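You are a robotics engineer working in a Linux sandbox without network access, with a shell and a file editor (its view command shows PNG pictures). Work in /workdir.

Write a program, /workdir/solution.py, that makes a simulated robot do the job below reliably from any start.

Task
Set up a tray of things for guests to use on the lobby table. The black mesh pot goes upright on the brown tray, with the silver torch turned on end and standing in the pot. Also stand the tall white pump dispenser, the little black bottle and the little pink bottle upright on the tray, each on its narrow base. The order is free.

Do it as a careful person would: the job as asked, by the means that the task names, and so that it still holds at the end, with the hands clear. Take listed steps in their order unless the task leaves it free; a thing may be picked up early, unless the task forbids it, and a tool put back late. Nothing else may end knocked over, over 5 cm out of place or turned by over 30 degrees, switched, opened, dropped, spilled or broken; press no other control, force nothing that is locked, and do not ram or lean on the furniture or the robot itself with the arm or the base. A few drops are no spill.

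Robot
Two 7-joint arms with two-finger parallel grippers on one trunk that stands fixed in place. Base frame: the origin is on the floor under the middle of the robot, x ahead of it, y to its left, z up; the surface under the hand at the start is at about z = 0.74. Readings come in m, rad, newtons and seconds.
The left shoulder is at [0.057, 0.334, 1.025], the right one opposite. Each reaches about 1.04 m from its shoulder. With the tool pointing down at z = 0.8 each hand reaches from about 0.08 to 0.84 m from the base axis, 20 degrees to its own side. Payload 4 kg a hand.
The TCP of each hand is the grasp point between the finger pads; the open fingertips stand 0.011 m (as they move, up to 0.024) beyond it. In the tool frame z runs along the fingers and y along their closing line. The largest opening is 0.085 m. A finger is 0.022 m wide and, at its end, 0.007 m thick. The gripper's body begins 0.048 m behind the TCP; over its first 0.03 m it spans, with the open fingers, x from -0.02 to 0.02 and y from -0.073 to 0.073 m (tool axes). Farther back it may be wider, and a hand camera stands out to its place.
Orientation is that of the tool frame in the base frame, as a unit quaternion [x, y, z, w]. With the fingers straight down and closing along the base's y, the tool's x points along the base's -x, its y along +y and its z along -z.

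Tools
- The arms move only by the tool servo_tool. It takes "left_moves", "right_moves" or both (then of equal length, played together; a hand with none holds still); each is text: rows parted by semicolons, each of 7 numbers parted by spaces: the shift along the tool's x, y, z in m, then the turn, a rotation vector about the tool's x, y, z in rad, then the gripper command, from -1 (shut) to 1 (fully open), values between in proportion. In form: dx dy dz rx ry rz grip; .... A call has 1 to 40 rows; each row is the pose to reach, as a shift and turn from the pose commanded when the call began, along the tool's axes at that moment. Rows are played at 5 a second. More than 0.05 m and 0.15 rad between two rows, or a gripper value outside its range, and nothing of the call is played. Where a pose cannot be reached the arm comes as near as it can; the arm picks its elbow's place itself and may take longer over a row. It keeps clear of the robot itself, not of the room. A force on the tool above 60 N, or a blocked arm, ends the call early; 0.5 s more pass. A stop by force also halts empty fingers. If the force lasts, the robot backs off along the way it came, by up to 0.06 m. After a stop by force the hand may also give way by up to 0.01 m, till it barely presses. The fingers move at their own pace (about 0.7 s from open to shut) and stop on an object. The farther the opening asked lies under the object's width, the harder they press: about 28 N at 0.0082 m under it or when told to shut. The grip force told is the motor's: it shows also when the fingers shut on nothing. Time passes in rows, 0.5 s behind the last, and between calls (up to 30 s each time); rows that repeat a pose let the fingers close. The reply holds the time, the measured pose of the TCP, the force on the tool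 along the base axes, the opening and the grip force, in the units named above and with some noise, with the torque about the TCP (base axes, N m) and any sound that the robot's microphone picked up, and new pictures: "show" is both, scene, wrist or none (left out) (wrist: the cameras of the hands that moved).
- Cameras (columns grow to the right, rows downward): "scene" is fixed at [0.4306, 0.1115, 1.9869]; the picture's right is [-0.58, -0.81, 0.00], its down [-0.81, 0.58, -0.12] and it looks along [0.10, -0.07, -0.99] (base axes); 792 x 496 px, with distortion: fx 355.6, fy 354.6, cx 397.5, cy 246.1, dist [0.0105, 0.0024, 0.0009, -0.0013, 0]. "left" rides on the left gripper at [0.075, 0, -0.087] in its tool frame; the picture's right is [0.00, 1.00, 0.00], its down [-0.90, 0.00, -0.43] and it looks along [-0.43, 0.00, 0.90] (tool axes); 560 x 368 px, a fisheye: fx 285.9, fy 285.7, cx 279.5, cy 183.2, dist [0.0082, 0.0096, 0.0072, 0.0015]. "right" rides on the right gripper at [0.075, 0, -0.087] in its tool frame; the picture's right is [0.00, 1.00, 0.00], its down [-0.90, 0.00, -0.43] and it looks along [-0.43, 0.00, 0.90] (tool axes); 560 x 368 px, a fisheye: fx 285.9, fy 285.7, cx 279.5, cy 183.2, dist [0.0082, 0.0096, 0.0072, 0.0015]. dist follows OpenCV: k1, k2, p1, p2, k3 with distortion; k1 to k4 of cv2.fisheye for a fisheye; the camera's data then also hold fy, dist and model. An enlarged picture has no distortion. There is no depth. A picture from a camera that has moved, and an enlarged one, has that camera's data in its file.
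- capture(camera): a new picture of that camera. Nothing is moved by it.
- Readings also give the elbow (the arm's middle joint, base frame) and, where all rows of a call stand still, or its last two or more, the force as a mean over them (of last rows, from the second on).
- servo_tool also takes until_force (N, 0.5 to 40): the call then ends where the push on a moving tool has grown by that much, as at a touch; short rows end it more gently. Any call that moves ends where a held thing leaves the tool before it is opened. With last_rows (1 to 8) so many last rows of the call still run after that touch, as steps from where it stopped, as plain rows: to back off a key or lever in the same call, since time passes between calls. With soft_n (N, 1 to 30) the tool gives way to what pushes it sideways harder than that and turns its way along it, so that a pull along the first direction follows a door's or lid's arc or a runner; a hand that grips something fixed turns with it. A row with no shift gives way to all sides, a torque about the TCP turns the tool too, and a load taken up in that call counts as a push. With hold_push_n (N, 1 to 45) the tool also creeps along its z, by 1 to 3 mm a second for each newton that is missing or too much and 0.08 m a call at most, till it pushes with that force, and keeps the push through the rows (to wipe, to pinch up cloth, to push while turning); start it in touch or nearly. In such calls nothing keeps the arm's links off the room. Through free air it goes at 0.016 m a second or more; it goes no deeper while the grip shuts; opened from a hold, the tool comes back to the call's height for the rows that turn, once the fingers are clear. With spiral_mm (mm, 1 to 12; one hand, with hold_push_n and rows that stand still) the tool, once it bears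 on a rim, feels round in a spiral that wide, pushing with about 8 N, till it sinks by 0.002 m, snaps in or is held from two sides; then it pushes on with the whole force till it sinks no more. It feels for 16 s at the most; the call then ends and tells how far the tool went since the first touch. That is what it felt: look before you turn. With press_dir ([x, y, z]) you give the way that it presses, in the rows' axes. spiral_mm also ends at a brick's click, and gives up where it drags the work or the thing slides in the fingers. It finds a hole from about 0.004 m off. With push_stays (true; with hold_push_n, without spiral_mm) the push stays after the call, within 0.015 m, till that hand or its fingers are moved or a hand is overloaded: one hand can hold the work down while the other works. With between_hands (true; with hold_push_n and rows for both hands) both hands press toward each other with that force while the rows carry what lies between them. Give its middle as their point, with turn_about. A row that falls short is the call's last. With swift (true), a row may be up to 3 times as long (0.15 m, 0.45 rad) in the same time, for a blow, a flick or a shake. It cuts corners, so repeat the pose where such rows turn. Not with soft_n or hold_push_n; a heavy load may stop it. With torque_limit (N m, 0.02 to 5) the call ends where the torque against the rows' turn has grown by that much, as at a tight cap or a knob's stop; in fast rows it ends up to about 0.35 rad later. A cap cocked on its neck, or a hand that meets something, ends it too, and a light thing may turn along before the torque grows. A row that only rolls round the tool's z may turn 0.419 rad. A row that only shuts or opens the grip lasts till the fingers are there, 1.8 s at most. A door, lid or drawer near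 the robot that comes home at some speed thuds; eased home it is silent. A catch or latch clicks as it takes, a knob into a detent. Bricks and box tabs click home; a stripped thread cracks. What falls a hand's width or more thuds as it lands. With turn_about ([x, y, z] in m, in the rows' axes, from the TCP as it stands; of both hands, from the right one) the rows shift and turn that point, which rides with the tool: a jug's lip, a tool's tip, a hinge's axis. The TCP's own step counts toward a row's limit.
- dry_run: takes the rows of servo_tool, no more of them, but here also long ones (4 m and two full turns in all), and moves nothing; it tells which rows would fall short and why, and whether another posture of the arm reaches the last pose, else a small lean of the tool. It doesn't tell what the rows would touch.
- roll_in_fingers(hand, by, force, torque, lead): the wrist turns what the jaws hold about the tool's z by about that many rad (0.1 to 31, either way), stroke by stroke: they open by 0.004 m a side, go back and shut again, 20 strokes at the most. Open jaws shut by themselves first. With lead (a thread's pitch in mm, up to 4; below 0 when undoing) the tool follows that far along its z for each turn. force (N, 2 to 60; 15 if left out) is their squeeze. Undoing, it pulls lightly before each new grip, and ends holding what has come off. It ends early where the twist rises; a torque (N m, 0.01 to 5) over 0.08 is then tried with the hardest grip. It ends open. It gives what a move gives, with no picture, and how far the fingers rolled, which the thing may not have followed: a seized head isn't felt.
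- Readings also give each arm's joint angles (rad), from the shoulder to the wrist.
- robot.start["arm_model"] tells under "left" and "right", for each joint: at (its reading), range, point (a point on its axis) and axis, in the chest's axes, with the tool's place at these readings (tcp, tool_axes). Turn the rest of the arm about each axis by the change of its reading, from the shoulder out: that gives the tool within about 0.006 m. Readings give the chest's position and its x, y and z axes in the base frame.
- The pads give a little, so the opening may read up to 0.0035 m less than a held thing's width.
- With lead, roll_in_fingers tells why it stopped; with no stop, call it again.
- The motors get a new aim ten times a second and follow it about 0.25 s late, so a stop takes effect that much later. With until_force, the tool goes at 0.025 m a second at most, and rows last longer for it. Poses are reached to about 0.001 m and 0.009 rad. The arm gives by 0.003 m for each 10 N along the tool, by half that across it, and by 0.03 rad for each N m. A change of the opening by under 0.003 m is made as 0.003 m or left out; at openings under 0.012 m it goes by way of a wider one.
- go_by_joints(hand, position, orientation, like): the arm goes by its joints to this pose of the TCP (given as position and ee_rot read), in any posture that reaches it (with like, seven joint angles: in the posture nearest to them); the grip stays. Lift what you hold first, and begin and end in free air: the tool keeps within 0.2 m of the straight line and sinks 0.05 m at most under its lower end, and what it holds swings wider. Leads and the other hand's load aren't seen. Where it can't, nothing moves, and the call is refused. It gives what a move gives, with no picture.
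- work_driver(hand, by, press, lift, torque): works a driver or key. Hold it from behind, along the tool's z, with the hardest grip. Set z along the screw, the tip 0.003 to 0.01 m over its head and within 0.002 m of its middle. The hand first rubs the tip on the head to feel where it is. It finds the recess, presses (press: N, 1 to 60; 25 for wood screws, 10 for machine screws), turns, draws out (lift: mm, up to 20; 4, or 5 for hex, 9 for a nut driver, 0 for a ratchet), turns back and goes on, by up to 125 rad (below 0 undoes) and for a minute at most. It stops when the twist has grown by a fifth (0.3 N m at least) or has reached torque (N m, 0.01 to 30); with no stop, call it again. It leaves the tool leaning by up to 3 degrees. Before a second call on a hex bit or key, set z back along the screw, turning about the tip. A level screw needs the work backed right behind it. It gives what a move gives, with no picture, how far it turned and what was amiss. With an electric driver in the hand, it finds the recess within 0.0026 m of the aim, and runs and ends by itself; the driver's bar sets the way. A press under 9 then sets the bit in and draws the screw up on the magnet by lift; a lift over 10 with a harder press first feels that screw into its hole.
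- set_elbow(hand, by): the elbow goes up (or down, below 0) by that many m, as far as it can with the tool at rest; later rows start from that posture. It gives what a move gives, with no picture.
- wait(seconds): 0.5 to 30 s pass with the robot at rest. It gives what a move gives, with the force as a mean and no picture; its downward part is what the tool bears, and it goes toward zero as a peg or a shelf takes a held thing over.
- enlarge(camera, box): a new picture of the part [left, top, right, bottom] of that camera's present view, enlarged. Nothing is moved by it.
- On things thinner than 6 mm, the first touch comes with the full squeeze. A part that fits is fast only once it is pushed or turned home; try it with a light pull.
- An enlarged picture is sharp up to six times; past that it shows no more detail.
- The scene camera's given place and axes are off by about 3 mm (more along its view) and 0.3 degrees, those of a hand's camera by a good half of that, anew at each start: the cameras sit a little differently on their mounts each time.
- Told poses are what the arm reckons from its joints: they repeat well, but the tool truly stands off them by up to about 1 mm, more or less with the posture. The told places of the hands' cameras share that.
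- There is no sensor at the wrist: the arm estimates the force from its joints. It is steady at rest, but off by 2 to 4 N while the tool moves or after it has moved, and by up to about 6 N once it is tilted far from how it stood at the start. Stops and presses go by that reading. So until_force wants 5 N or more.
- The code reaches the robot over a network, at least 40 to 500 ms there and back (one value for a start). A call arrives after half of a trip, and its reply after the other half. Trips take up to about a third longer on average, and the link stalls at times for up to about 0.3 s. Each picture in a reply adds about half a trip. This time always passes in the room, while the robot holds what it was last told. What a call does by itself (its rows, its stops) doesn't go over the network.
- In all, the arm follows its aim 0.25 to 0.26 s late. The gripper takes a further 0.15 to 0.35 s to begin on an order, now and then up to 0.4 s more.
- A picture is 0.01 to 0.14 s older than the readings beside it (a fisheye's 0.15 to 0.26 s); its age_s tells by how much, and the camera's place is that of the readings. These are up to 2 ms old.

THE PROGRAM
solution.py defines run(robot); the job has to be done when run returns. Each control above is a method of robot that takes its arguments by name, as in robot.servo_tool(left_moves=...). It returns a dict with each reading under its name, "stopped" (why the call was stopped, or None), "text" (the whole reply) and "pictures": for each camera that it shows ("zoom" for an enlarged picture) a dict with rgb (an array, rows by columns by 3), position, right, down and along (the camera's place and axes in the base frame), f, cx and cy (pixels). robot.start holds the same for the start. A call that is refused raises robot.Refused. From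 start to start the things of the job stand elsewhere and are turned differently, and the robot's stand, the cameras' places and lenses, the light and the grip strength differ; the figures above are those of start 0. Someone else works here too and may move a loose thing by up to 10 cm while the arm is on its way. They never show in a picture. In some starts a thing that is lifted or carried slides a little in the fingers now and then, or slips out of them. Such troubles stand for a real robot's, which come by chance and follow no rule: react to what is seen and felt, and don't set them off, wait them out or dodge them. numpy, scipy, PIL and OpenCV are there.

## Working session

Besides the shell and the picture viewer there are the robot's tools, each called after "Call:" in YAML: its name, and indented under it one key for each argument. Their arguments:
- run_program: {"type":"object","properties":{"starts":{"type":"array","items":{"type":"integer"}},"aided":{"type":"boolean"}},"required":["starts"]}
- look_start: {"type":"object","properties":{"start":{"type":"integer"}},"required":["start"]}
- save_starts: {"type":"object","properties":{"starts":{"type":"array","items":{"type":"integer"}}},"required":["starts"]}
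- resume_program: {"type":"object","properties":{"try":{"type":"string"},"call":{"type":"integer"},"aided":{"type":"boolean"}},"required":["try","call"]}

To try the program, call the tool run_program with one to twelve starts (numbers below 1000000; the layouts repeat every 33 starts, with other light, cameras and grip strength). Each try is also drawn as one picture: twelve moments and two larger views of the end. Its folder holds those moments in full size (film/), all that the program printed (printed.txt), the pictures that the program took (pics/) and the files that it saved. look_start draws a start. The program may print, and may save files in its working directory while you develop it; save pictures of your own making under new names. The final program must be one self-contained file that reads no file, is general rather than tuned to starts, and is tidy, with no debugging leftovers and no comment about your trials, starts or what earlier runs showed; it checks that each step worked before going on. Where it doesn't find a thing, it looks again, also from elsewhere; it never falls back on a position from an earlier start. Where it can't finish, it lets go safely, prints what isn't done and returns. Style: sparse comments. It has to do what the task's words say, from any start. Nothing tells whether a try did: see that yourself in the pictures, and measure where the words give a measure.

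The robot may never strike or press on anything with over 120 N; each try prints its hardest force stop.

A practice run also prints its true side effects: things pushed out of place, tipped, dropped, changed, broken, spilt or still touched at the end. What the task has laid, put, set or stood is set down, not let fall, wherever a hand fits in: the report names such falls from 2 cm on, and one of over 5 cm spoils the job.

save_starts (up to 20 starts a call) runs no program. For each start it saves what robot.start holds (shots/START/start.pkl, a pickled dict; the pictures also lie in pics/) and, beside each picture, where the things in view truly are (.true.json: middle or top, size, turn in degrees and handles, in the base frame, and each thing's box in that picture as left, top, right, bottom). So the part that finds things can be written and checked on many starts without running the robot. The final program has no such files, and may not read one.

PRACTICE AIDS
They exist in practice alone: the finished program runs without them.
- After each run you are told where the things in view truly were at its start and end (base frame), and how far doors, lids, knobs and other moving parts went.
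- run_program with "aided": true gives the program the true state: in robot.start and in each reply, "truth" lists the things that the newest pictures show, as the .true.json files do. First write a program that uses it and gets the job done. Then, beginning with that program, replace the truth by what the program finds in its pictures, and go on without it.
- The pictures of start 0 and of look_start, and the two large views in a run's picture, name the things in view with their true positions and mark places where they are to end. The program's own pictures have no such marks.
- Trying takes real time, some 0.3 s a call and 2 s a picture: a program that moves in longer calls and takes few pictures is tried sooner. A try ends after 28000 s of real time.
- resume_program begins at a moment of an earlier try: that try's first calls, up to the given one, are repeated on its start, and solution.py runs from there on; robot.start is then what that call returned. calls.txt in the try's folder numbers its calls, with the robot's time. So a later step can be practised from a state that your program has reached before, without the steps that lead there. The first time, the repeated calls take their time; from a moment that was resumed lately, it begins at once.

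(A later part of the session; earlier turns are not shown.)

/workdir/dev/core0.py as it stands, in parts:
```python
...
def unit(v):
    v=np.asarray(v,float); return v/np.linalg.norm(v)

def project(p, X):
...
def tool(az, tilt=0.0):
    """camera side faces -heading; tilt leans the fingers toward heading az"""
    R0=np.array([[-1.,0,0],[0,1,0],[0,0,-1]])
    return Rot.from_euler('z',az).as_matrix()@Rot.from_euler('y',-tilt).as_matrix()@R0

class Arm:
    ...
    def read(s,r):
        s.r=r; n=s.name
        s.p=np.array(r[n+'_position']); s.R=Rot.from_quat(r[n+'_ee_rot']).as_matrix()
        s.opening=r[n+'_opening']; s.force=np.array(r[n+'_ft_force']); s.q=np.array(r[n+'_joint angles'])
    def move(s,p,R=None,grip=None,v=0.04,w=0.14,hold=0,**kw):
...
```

Call:
run_program:
  starts: [3]
  aided: true

```text
start 3: the program ran to its end; ended at 34 s after 22 calls; force stops 0; side effects: none; picture: runs/005_start3/film.png
truly, at the start (base frame, m): pen pot middle [0.5, 0.293, 0.789], turned 158.0 degrees; guest room tray middle [0.552, 0.044, 0.75], turned -179.0 degrees; torch middle [0.296, -0.002, 0.762], turned 49.0 degrees; hand gel pump bottle middle [0.809, 0.211, 0.825], turned 14.0 degrees; shoe spray bottle middle [0.49, -0.189, 0.787], turned 103.0 degrees; lotion bottle middle [0.329, -0.136, 0.787], turned 60.0 degrees; hand gel pump middle [0.811, 0.202, 0.934], slid to -0.0 (shut 0.0, open 0.014); desk bell middle [0.726, -0.26, 0.771], turned -90.0 degrees
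truly, at the end (base frame, m): pen pot middle [0.5, 0.293, 0.789], turned 158.0 degrees; guest room tray middle [0.552, 0.044, 0.75], turned -179.0 degrees; torch middle [0.296, -0.002, 0.762], turned 49.0 degrees; dryer stand middle [4.962, 1.358, 0.631], turned -90.0 degrees; hand gel pump bottle middle [0.809, 0.211, 0.825], turned 14.0 degrees; shoe spray bottle middle [0.49, -0.189, 0.787], turned 103.0 degrees; lotion bottle middle [0.329, -0.136, 0.787], turned 60.0 degrees; desk bell middle [0.726, -0.26, 0.771], turned -90.0 degrees
truly, parts that move: hand gel pump slides from 0 (shut) to 14 (open) mm: -0 at the start, -0 to -0 on the way, -0 at the end
.float64(485.0), 'age_s': np.float64(0.193), 'rgb': (560, 560, 3)} [ 0.618 -0.749 -0.238]
left move [0.35 0.4  1.1 ] err 0.0080 0.030  F [-0.9 -0.7 -2.6] op 0.0852 t 21.8
right move [ 0.35 -0.35  1.1 ] err 0.0004 0.010  F [0.7 1.  0.4] op 0.0852 t 25.1
right move [ 0.442 -0.249  0.872] err 0.0002 0.006  F [1.6 1.2 0.5] op 0.0852 t 27.8
shoe spray bottle [180, 15, 380, 215] {'position': array([ 0.372, -0.338,  0.848]), 'right': array([-0.781,  0.625,  0.004]), 'down': array([0.051, 0.058, 0.997]), 'along': array([ 0.622,  0.779, -0.077]), 'f': np.float64(677.5), 'cx': np.float64(278.3), 'cy': np.float64(476.1), 'age_s': np.float64(0.184), 'rgb': (560, 560, 3)} [ 0.622  0.779 -0.077]
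right move [ 0.3  -0.35  1.1 ] err 0.0010 0.005  F [0.3 0.6 0.1] op 0.0852 t 31.2
right move [ 0.324 -0.213  0.872] err 0.0271 0.126  F [1.3 0.7 1.2] op 0.0852 t 33.8
lotion bottle [194, 21, 370, 197] {'position': array([ 0.306, -0.341,  0.884]), 'right': array([-0.99 ,  0.139,  0.033]), 'down': array([0.058, 0.175, 0.983]), 'along': array([ 0.131,  0.975, -0.182]), 'f': np.float64(785.3), 'cx': np.float64(271.4), 'cy': np.float64(518.9), 'age_s': np.float64(0.193), 'rgb': (560, 560, 3)} [ 0.131  0.975 -0.18 ]
clock: 33.8
left_position: [0.3505, 0.3973, 1.1072]
left_ee_rot: [-0.009, 1.0, 0.005, -0.011]
left_ft_force: [-0.7, -0.5, -0.2]
left_wrist_torque: [-0.02, 0.01, -0.01]
left_opening: 0.0852
left_gripper_force: 0.1
left_joint angles: [-1.243, 0.757, -2.049, 1.662, 0.674, 1.845, 2.375]
left_elbow: [0.138, 0.604, 1.3349]
right_position: [0.3214, -0.2266, 0.8949]
right_ee_rot: [-0.579, 0.676, 0.311, 0.334]
right_ft_force: [1.3, 0.7, 1.2]
right_wrist_torque: [0.06, 0.02, 0.33]
right_opening: 0.0852
right_gripper_force: 0.1
right_joint angles: [-0.759, 2.203, -2.763, 2.405, 1.166, 1.852, 3.065]
right_elbow: [0.295, -0.5769, 0.7779]
right hand out of reach, approached as far as the arm can: row 9 (row 9: joint 2, 7 at its end (1 is at the shoulder); short by 0.028 m and 0.122 rad)
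right joints allow a turn about the tool's z of: [6.283, 0.0]
chest position: [-0.0, -0.0001, 1.0249]
chest axes: [[1.0, 0.0, 0.0], [0.0, 1.0, 0.0], [0.0, 0.0, 1.0]]
left hand would fall short: row 2 (row 2: joint 7 at its end (1 is at the shoulder); short by 0.528 m and 0.0 rad; no clear posture reaches the last pose from here) dict_keys(['stopped', 'text', 'left hand would fall short', 'truth', 'pictures'])
{'stopped': None, 'text': 'every row is in reach', 'every row is in reach': '', 'pictures': {}}
```

```bash
cd /workdir; grep move runs/005_start3/printed.txt | cut -c1-150; python3 -c "
import cv2,pickle,numpy as np
o=pickle.load(open('runs/005_start3/side.pkl','rb'))
ims=[cv2.resize(z['rgb'][:,:,::-1],(520,520)) for n,p,z,T in o]
ims.append(cv2.resize(o[2][1]['rgb'][:,:,::-1],(520,520)))
cv2.imwrite('v/a.png',np.vstack([np.hstack(ims[:3]),np.hstack(ims[3:])]))
"
```

```text
left move [0.622 0.211 0.914] err 0.0005 0.005  F [-0.1 -1.2  1.5] op 0.0852 t 4.3
left move [0.45 0.3  1.1 ] err 0.0005 0.004  F [ 1.7 -0.3  0.5] op 0.0852 t 8.9
left move [ 0.321 -0.002  0.92 ] err 0.0004 0.005  F [ 1.6  0.7 -0.9] op 0.0852 t 11.9
left move [0.35 0.4  1.1 ] err 0.0008 0.006  F [-0.5 -0.6 -0.1] op 0.0852 t 15.3
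left move [0.449 0.357 0.893] err 0.0052 0.028  F [ 0.7 -0.6 -1.2] op 0.0852 t 18.9
left move [0.35 0.4  1.1 ] err 0.0080 0.030  F [-0.9 -0.7 -2.6] op 0.0852 t 21.8
right move [ 0.35 -0.35  1.1 ] err 0.0004 0.010  F [0.7 1.  0.4] op 0.0852 t 25.1
right move [ 0.442 -0.249  0.872] err 0.0002 0.006  F [1.6 1.2 0.5] op 0.0852 t 27.8
right move [ 0.3  -0.35  1.1 ] err 0.0010 0.005  F [0.3 0.6 0.1] op 0.0852 t 31.2
right move [ 0.324 -0.213  0.872] err 0.0271 0.126  F [1.3 0.7 1.2] op 0.0852 t 33.8
```

View /workdir/v/a.png

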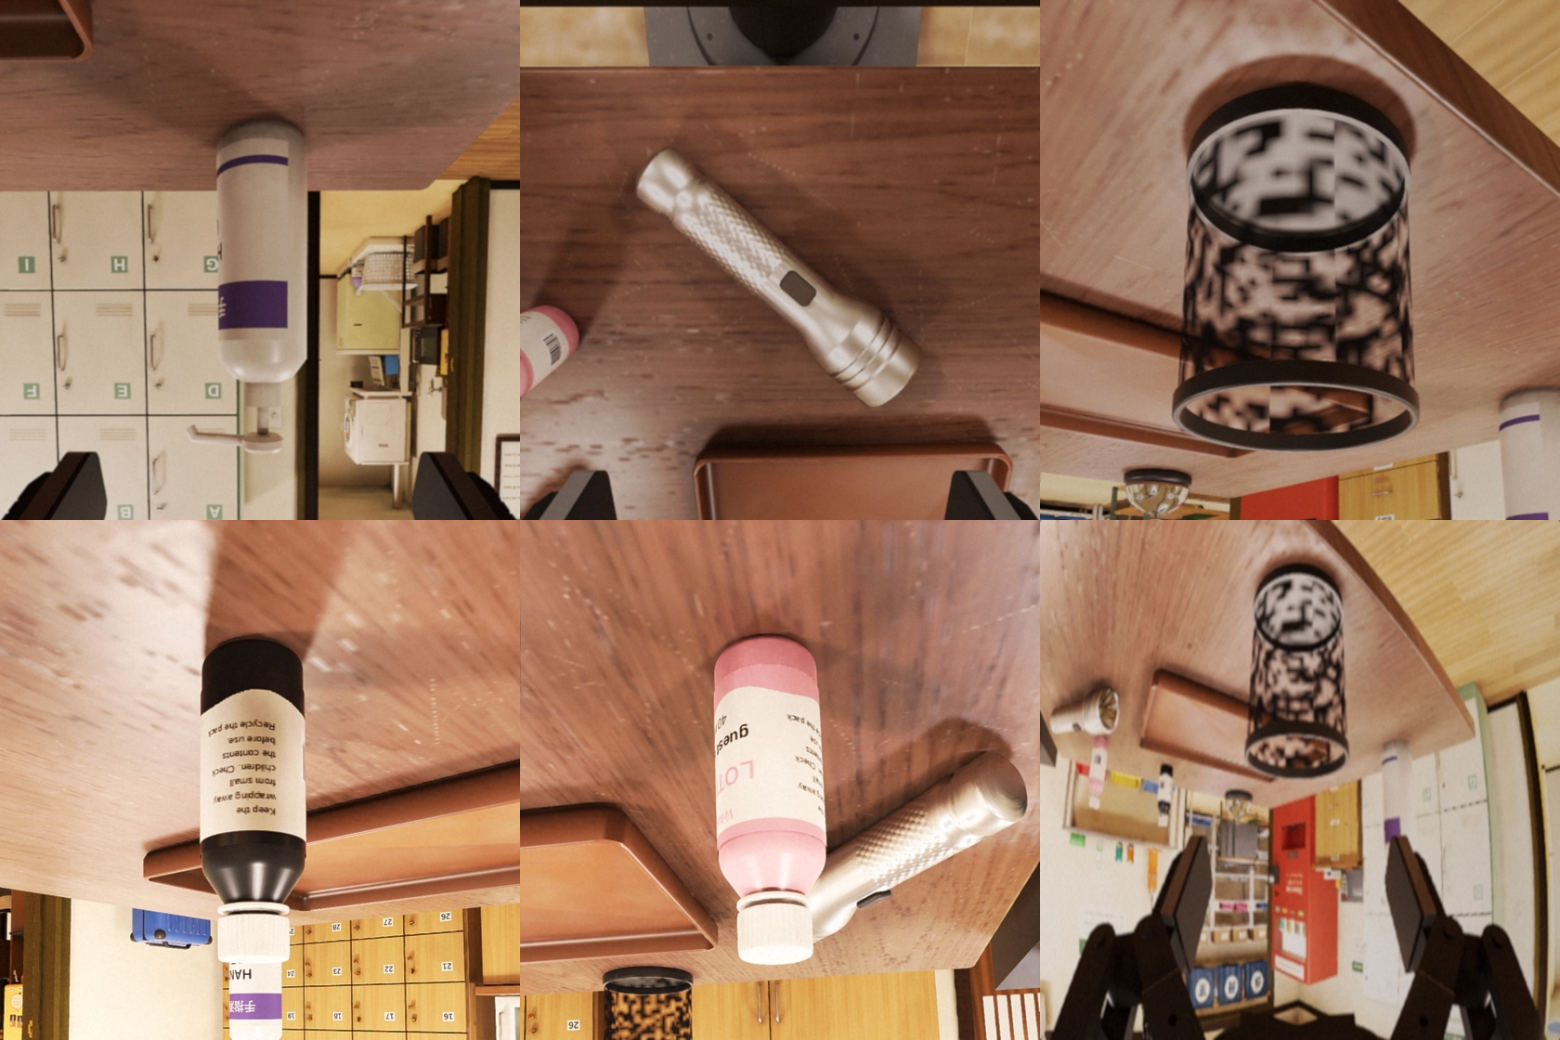

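```bash
cd /workdir; cat > dev/prof.py <<'E'
import sys; sys.path.insert(0,'dev')
from core0 import *
o=pickle.load(open('runs/005_start3/side.pkl','rb'))
ims=[]
for n,p,z,T in o:
    t=T[n]; c=np.array(t['centre'])
    if n=='torch':
        a=np.radians(t['yaw']); up=np.array([np.cos(a),np.sin(a),0]); O=c-up*0.0835; side=np.array([up[1],-up[0],0]); H=0.18;Wd=0.035
    else:
        up=np.array([0,0,1.]); O=np.array([c[0],c[1],0.74]); side=unit(np.cross(c-z['position'],up)); H=0.225 if 'pump' in n else 0.11; Wd={'pen pot':0.05,'hand gel pump bottle':0.06}.get(n,0.025)
    S=900/(H+0.01)
    hh,ww=np.mgrid[H:-0.01:900j,-Wd:Wd:complex(0,int(2*Wd*S))]
    X=O+hh[...,None]*up+ww[...,None]*side
    u=project(z,X).astype(np.float32)
    im=cv2.remap(z['rgb'][:,:,::-1],u[...,0],u[...,1],cv2.INTER_CUBIC)
    for h in np.arange(0,H,0.01):
        y=int((H-h)*S); cv2.line(im,(0,y),(25,y),(0,255,0),1); cv2.putText(im,'%d'%round(h*1000),(0,y-2),0,0.4,(0,255,0),1)
        for w in np.arange(-0.05,0.051,0.01): cv2.circle(im,(int((w+Wd)*S),y),1,(255,0,0) if abs(w)>1e-6 else (0,0,255),-1)
    ims.append(im)
cv2.imwrite('v/a.png',np.hstack([ims[0],ims[1],ims[3],ims[4]]))
cv2.imwrite('v/b.png',ims[2])
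E
python3 dev/prof.py
```

```text
(no output)
```

View /workdir/v/a.png

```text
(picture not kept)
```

```bash
cd /workdir; cat > dev/kin0.py <<'E'
class Chain:
    def __init__(self, start, side):
        m = start['arm_model'][side]
        axes, origin = np.array(start['chest axes']), np.array(start['chest position'])
        self.zero = np.array(m['at'])
        self.low, self.high = np.array(m['range']).T
        self.points = np.array(m['point']) @ axes + origin
        self.axes = np.array(m['axis']) @ axes
        self.axes /= np.linalg.norm(self.axes, axis=1, keepdims=True)
        self.tcp = np.array(m['tcp']) @ axes + origin
        self.frame = Rot.from_matrix((np.array(m['tool_axes']) @ axes).T).as_matrix()
        self.skew = np.array([np.cross(np.eye(3), a) for a in self.axes])
    def forward(self, q):
        n = len(q)
        R, t = np.broadcast_to(np.eye(3), (n, 3, 3)), np.zeros((n, 3))
        points, axes = np.empty((n, 7, 3)), np.empty((n, 7, 3))
        for i, K in enumerate(self.skew):
            axes[:, i], points[:, i] = R @ self.axes[i], R @ self.points[i] + t
            a = (q[:, i] - self.zero[i])[:, None, None]
            R = R @ (np.eye(3) + np.sin(a) * K + (1 - np.cos(a)) * (K @ K))
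            t = points[:, i] - R @ self.points[i]
        return R @ self.tcp + t, R @ self.frame, points, axes
    def solve(self, q, p, R, steps=40):
        q=np.array(q,float)
        for _ in range(steps):
            tp, tR, pts, ax = self.forward(q)
            e=np.concatenate([p-tp, 0.3*Rot.from_matrix(R@tR.transpose(0,2,1)).as_rotvec()],1)
            J=np.concatenate([np.cross(ax,tp[:,None]-pts),0.3*ax],2)
            d=(J@np.linalg.solve(J.transpose(0,2,1)@J+1e-4*np.eye(6),e[...,None]))[...,0]
            d*=np.minimum(1,0.3/(np.abs(d).max(1,keepdims=True)+1e-9))
            q=np.clip(q+d,self.low+0.05,self.high-0.05)
        return q,np.linalg.norm(e,axis=1)

def tool2(az,tilt=0.0,flip=False):
    R=tool(az,tilt)
    return R if flip else R@np.diag([-1.,-1,1])
E
cat > dev/exp2.py <<'E'
def run(robot):
    L,R=Arm(robot,'left'),Arm(robot,'right')
    C={n:Chain(robot.start,n) for n in ('left','right')}
    log=[]; out=[]
    def joints(a,p,Rt,seed):
        q,e=C[a.name].solve([seed],np.array([p]),Rt[None])
        try:
            r=robot.go_by_joints(hand=a.name,position=list(map(float,p)),orientation=Rot.from_matrix(Rt).as_quat().tolist(),like=q[0].tolist())
        except robot.Refused as x:
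            print('refused',x); return
        a.read(r); a.cp,a.cR=np.array(p),Rt
        print('joints',np.round(q[0],2),np.round(e,4),a.q,a.p,r['clock'],r['stopped'], 'fk',np.round(C[a.name].forward(a.q[None])[0][0]-a.p,4))
    def shot(a,name):
        p=robot.start['pictures']['scene']; u=project(p,a.p-a.R[:,2]*0.13); h=105
        z=robot.enlarge(camera='scene',box=[int(max(0,u[0]-h)),int(max(0,u[1]-h)),int(min(792,u[0]+h)),int(min(496,u[1]+h))])['pictures']['zoom']
        out.append((name,z,a.p,a.R,a.opening))
    def path(a,p,Rt,n):
        p0,R0=a.cp,a.cR; rv=Rot.from_matrix(R0.T@Rt).as_rotvec(); seq=[(a.q,a.p,a.R)]
        for t in np.arange(1,n+1)/n:
            a.move(p0+(np.array(p)-p0)*t,R0@Rot.from_rotvec(rv*t).as_matrix()); seq.append((a.q,a.p,a.R))
        log.append((a.name,seq))
    joints(R,[0.3,-0.6,1.1],tool2(-0.8),[-0.8,0.2,0,1.6,0,1.3,0])
    joints(L,[0.3,0.6,1.1],tool2(0.8),[-0.8,0.2,0,1.6,0,1.3,0])
    joints(L,[0.8,0.3,1.15],tool2(0,1.571),[0,0.2,0,1.9,0,-0.5,0])
    shot(L,'open'); L.move(L.cp,grip=-0.3,hold=6); shot(L,'mid'); L.move(L.cp,grip=-1,hold=6); shot(L,'shut')
    L.move(L.cp,L.cR@Rot.from_euler('z',1.571).as_matrix(),grip=0.4,hold=4); shot(L,'side')
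    L.move(L.cp,L.cR@Rot.from_euler('z',-1.571).as_matrix(),grip=1)
    path(L,[0.8,0.0,1.05],tool2(-0.4,1.2),3)
    path(L,[0.55,-0.05,1.05],tool2(-0.6,1.2),3)
    path(L,[0.35,0.1,1.0],tool2(-1.2,0.3),4)
    path(L,[0.3,0.2,0.9],tool2(1.0,0.6),5)
    path(L,[0.55,0.1,1.0],tool2(0.8,-0.7),5)
    for i in range(3): path(L,L.cp+[0,0,0.001],L.cR,1)
    joints(L,[0.3,0.6,1.1],tool2(0.8),[-0.8,0.2,0,1.6,0,1.3,0])
    path(R,[0.3,-0.2,1.0],tool2(0.5),5)
    path(R,[0.6,0.0,1.0],tool2(1.5,0.3),5)
    path(R,[0.3,-0.1,0.95],tool2(-1.0,0.0),5)
    pickle.dump((out,log,robot.start['arm_model']),open('hand.pkl','wb'))
E
cat dev/core0.py dev/kin0.py dev/exp2.py > solution.py
```

```text
(no output)
```

Call:
run_program:
  starts: [3]

```text
start 3: the program ran to its end; ended at 96 s after 50 calls; force stops 0; side effects: none; picture: runs/006_start3/film.png
truly, at the start (base frame, m): pen pot middle [0.5, 0.293, 0.789], turned 158.0 degrees; guest room tray middle [0.552, 0.044, 0.75], turned -179.0 degrees; torch middle [0.296, -0.002, 0.762], turned 49.0 degrees; hand gel pump bottle middle [0.809, 0.211, 0.825], turned 14.0 degrees; shoe spray bottle middle [0.49, -0.189, 0.787], turned 103.0 degrees; lotion bottle middle [0.329, -0.136, 0.787], turned 60.0 degrees; hand gel pump middle [0.811, 0.202, 0.934], slid to -0.0 (shut 0.0, open 0.014); desk bell middle [0.726, -0.26, 0.771], turned -90.0 degrees
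truly, at the end (base frame, m): pen pot middle [0.5, 0.293, 0.789], turned 158.0 degrees; guest room tray middle [0.552, 0.044, 0.75], turned -179.0 degrees; torch middle [0.296, -0.002, 0.762], turned 49.0 degrees; hand gel pump bottle middle [0.809, 0.211, 0.825], turned 14.0 degrees; shoe spray bottle middle [0.49, -0.189, 0.787], turned 103.0 degrees; lotion bottle middle [0.329, -0.136, 0.787], turned 60.0 degrees
truly, parts that move: hand gel pump slides from 0 (shut) to 14 (open) mm: -0 at the start, -0 to -0 on the way, -0 at the end
 0.0852 t 50.7
left move [0.34 0.12 0.98] err 0.0004 0.002  F [ 0.6 -0.9  1.5] op 0.0852 t 52.2
left move [0.33 0.14 0.96] err 0.0006 0.003  F [-0.6 -0.1  1.1] op 0.0852 t 53.6
left move [0.32 0.16 0.94] err 0.0004 0.002  F [-1.  -0.8  0. ] op 0.0852 t 55.0
left move [0.31 0.18 0.92] err 0.0005 0.002  F [-2.3 -1.6  1. ] op 0.0852 t 57.6
left move [0.3 0.2 0.9] err 0.0008 0.003  F [-0.4 -0.2  1. ] op 0.0852 t 60.4
left move [0.35 0.18 0.92] err 0.0007 0.003  F [-2.6 -1.   0.1] op 0.0852 t 61.4
left move [0.4  0.16 0.94] err 0.0006 0.004  F [-0.6 -0.7 -0.5] op 0.0852 t 62.4
left move [0.45 0.14 0.96] err 0.0004 0.004  F [-1.3  0.   0.6] op 0.0852 t 63.5
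left move [0.5  0.12 0.98] err 0.0009 0.002  F [-0.2 -1.3 -0.4] op 0.0852 t 64.5
left move [0.55 0.1  1.  ] err 0.0011 0.009  F [-0.5 -2.  -0.9] op 0.0852 t 65.5
left move [0.55  0.1   1.001] err 0.0006 0.004  F [-0.6 -1.3 -1.1] op 0.0852 t 66.3
left move [0.55  0.1   1.002] err 0.0008 0.004  F [-0.4 -0.8 -1.8] op 0.0852 t 67.1
left move [0.55  0.1   1.003] err 0.0008 0.003  F [-0.9  0.2 -1.1] op 0.0852 t 67.9
joints [-0.84  0.12  0.02  1.56 -0.    1.46  0.05] [0.] [-0.857  0.113 -0.007  1.564 -0.002  1.461  0.047] [0.2997 0.6001 1.0998] 75.5 None fk [ 0.0001 -0.0002  0.0004]
right move [ 0.3  -0.52  1.08] err 0.0009 0.005  F [ 1.3 -1.1  0.6] op 0.0852 t 76.7
right move [ 0.3  -0.44  1.06] err 0.0009 0.005  F [ 1.1 -0.8 -0.2] op 0.0852 t 77.9
right move [ 0.3  -0.36  1.04] err 0.0005 0.007  F [ 0.7 -0.6  1.7] op 0.0852 t 79.1
right move [ 0.3  -0.28  1.02] err 0.0008 0.005  F [ 0.5 -1.1  0.5] op 0.0852 t 80.3
right move [ 0.3 -0.2  1. ] err 0.0005 0.004  F [-0.1 -2.3  0.3] op 0.0852 t 81.7
right move [ 0.36 -0.16  1.  ] err 0.0007 0.007  F [-0.4 -0.7  1. ] op 0.0852 t 82.9
right move [ 0.42 -0.12  1.  ] err 0.0008 0.005  F [ 0.  -0.2  0.3] op 0.0852 t 84.0
right move [ 0.48 -0.08  1.  ] err 0.0005 0.002  F [1.  0.3 0. ] op 0.0852 t 85.3
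right move [ 0.54 -0.04  1.  ] err 0.0011 0.009  F [-1.  -0.1  0. ] op 0.0852 t 86.3
right move [0.6 0.  1. ] err 0.0010 0.004  F [-0.6 -0.9 -0.9] op 0.0852 t 88.0
right move [ 0.54 -0.02  0.99] err 0.0007 0.006  F [ 0.7 -0.3  0.3] op 0.0852 t 90.2
right move [ 0.48 -0.04  0.98] err 0.0004 0.004  F [1.4 0.2 0.3] op 0.0852 t 91.7
right move [ 0.42 -0.06  0.97] err 0.0001 0.005  F [ 1.1 -0.7  0.8] op 0.0852 t 93.1
right move [ 0.36 -0.08  0.96] err 0.0008 0.006  F [ 1.3 -0.8  0.7] op 0.0852 t 94.5
right move [ 0.3  -0.1   0.95] err 0.0012 0.005  F [0.7 0.8 0.7] op 0.0852 t 95.9
```

```bash
cd /workdir; grep joints runs/006_start3/printed.txt | cut -c1-220; cat > dev/an2.py <<'E'
import sys; sys.path.insert(0,'dev')
exec(open('dev/core0.py').read()); exec(open('dev/kin0.py').read())
np.set_printoptions(precision=2,suppress=True,linewidth=200)
out,log,am=pickle.load(open('runs/006_start3/hand.pkl','rb'))
st=pickle.load(open('shots/3/start.pkl','rb'))
for n,seq in log:
    C=Chain(st,n); q=seq[0][0][None]
    for (q0,p0,R0),(q1,p1,R1) in zip(seq,seq[1:]):
        rv=Rot.from_matrix(R0.T@R1).as_rotvec()
        for t in np.arange(1,6)/5: q,e=C.solve(q,(p0+(p1-p0)*t)[None],(R0@Rot.from_rotvec(rv*t).as_matrix())[None],4)
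    print(n,seq[-1][0],q[0],'elbow',C.forward(seq[-1][0][None])[2][0,3],C.forward(q)[2][0,3])
ims=[]
for name,z,p,R,op in out:
    S=2200; ax=1 if name!='side' else 0
    hh,ww=np.mgrid[-0.36:0.04:complex(0,int(0.4*S)),-0.09:0.11:complex(0,int(0.2*S))]
    X=p+hh[...,None]*R[:,2]+ww[...,None]*R[:,ax]
    u=project(z,X).astype(np.float32)
    im=cv2.remap(z['rgb'][:,:,::-1],u[...,0],u[...,1],cv2.INTER_CUBIC)
    for h in np.arange(-0.36,0.04,0.02):
        y=int((h+0.36)*S); cv2.putText(im,'%d'%round(h*1000),(0,y-2),0,0.4,(0,255,0),1)
        for w in np.arange(-0.08,0.111,0.02): cv2.circle(im,(int((w+0.09)*S),y),2,(255,128,0) if abs(w)>1e-6 else (0,0,255),-1)
    print(name,op,np.round(R.T@unit(z['position']-p),2)); ims.append(im)
cv2.imwrite('v/a.png',np.hstack(ims))
E
python3 dev/an2.py
```

```text
joints [-0.83  0.12  0.02  1.56 -0.    1.46  0.05] [0.] [-0.833  0.117  0.017  1.559 -0.002  1.468  0.051] [ 0.3004 -0.6     1.0999] 7.8 None fk [-0.0004  0.0001  0.0003]
joints [-0.84  0.12  0.02  1.56 -0.    1.46  0.05] [0.] [-0.761  0.115  0.101  1.562 -0.012  1.466  0.061] [0.3002 0.6002 1.1001] 16.0 None fk [-0.      0.0001 -0.    ]
joints [ 0.07  0.55  0.    1.85 -0.09 -0.84  0.06] [0.] [ 0.061  0.552 -0.01   1.854 -0.093 -0.836  0.072] [0.8    0.2997 1.1496] 23.4 None fk [-0.     -0.0007  0.    ]
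joints [-0.84  0.12  0.02  1.56 -0.    1.46  0.05] [0.] [-0.857  0.113 -0.007  1.564 -0.002  1.461  0.047] [0.2997 0.6001 1.0998] 75.5 None fk [ 0.0001 -0.0002  0.0004]
left [ 0.4   0.69 -0.05  1.51 -0.19 -0.28  0.2 ] [ 0.4   0.7  -0.06  1.52 -0.21 -0.28  0.22] elbow [0.31 0.23 1.35] [0.31 0.23 1.35]
left [ 0.58  0.37 -0.16  2.15 -0.26 -0.6   0.22] [ 0.58  0.37 -0.16  2.15 -0.26 -0.6   0.22] elbow [0.19 0.25 1.42] [0.19 0.25 1.42]
left [-0.67  0.25 -1.38  2.    0.13  0.83  0.46] [-0.7   0.31 -1.47  2.    0.23  0.84  0.34] elbow [0.13 0.4  1.43] [0.15 0.42 1.43]
left [-1.28 -0.61 -1.96  2.2   0.04  0.79 -1.75] [-1.18 -1.18 -1.34  2.2  -0.69  1.09 -0.85] elbow [-0.02  0.1   1.37] [-0.1  -0.03  1.18]
left [-2.85 -0.92 -2.63  0.84 -0.87  1.98 -0.78] [-2.86 -0.92 -2.66  0.85 -0.85  1.97 -0.78] elbow [0.38 0.22 1.28] [0.38 0.22 1.28]
left [-2.86 -0.92 -2.63  0.85 -0.87  1.98 -0.78] [-2.86 -0.92 -2.63  0.85 -0.87  1.98 -0.78] elbow [0.38 0.22 1.28] [0.38 0.22 1.28]
left [-2.86 -0.92 -2.63  0.84 -0.87  1.98 -0.78] [-2.86 -0.92 -2.63  0.85 -0.87  1.98 -0.78] elbow [0.38 0.22 1.28] [0.38 0.22 1.28]
left [-2.86 -0.92 -2.63  0.84 -0.87  1.98 -0.78] [-2.86 -0.92 -2.63  0.84 -0.87  1.98 -0.78] elbow [0.38 0.22 1.28] [0.38 0.22 1.28]
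right [-0.18 -0.01 -0.65  2.03 -0.01  1.12  0.03] [-0.23 -0.01 -0.71  2.02 -0.    1.12  0.03] elbow [ 0.05 -0.34  1.45] [ 0.05 -0.34  1.45]
right [ 0.09  0.83 -0.81  1.    0.35  1.29  0.79] [ 0.1   0.82 -0.79  1.    0.33  1.28  0.8 ] elbow [ 0.37 -0.31  1.31] [ 0.36 -0.31  1.31]
right [ 0.53  0.19 -0.28  2.    0.07  0.96 -1.84] [ 0.52  0.19 -0.28  2.    0.07  0.96 -1.84] elbow [ 0.13 -0.3   1.44] [ 0.13 -0.3   1.44]
open 0.0852 [ 1.   -0.05 -0.04]
mid 0.03 [ 1.   -0.05 -0.04]
shut 0.0 [ 1.   -0.05 -0.04]
side 0.0592 [-0.05 -1.   -0.04]
```

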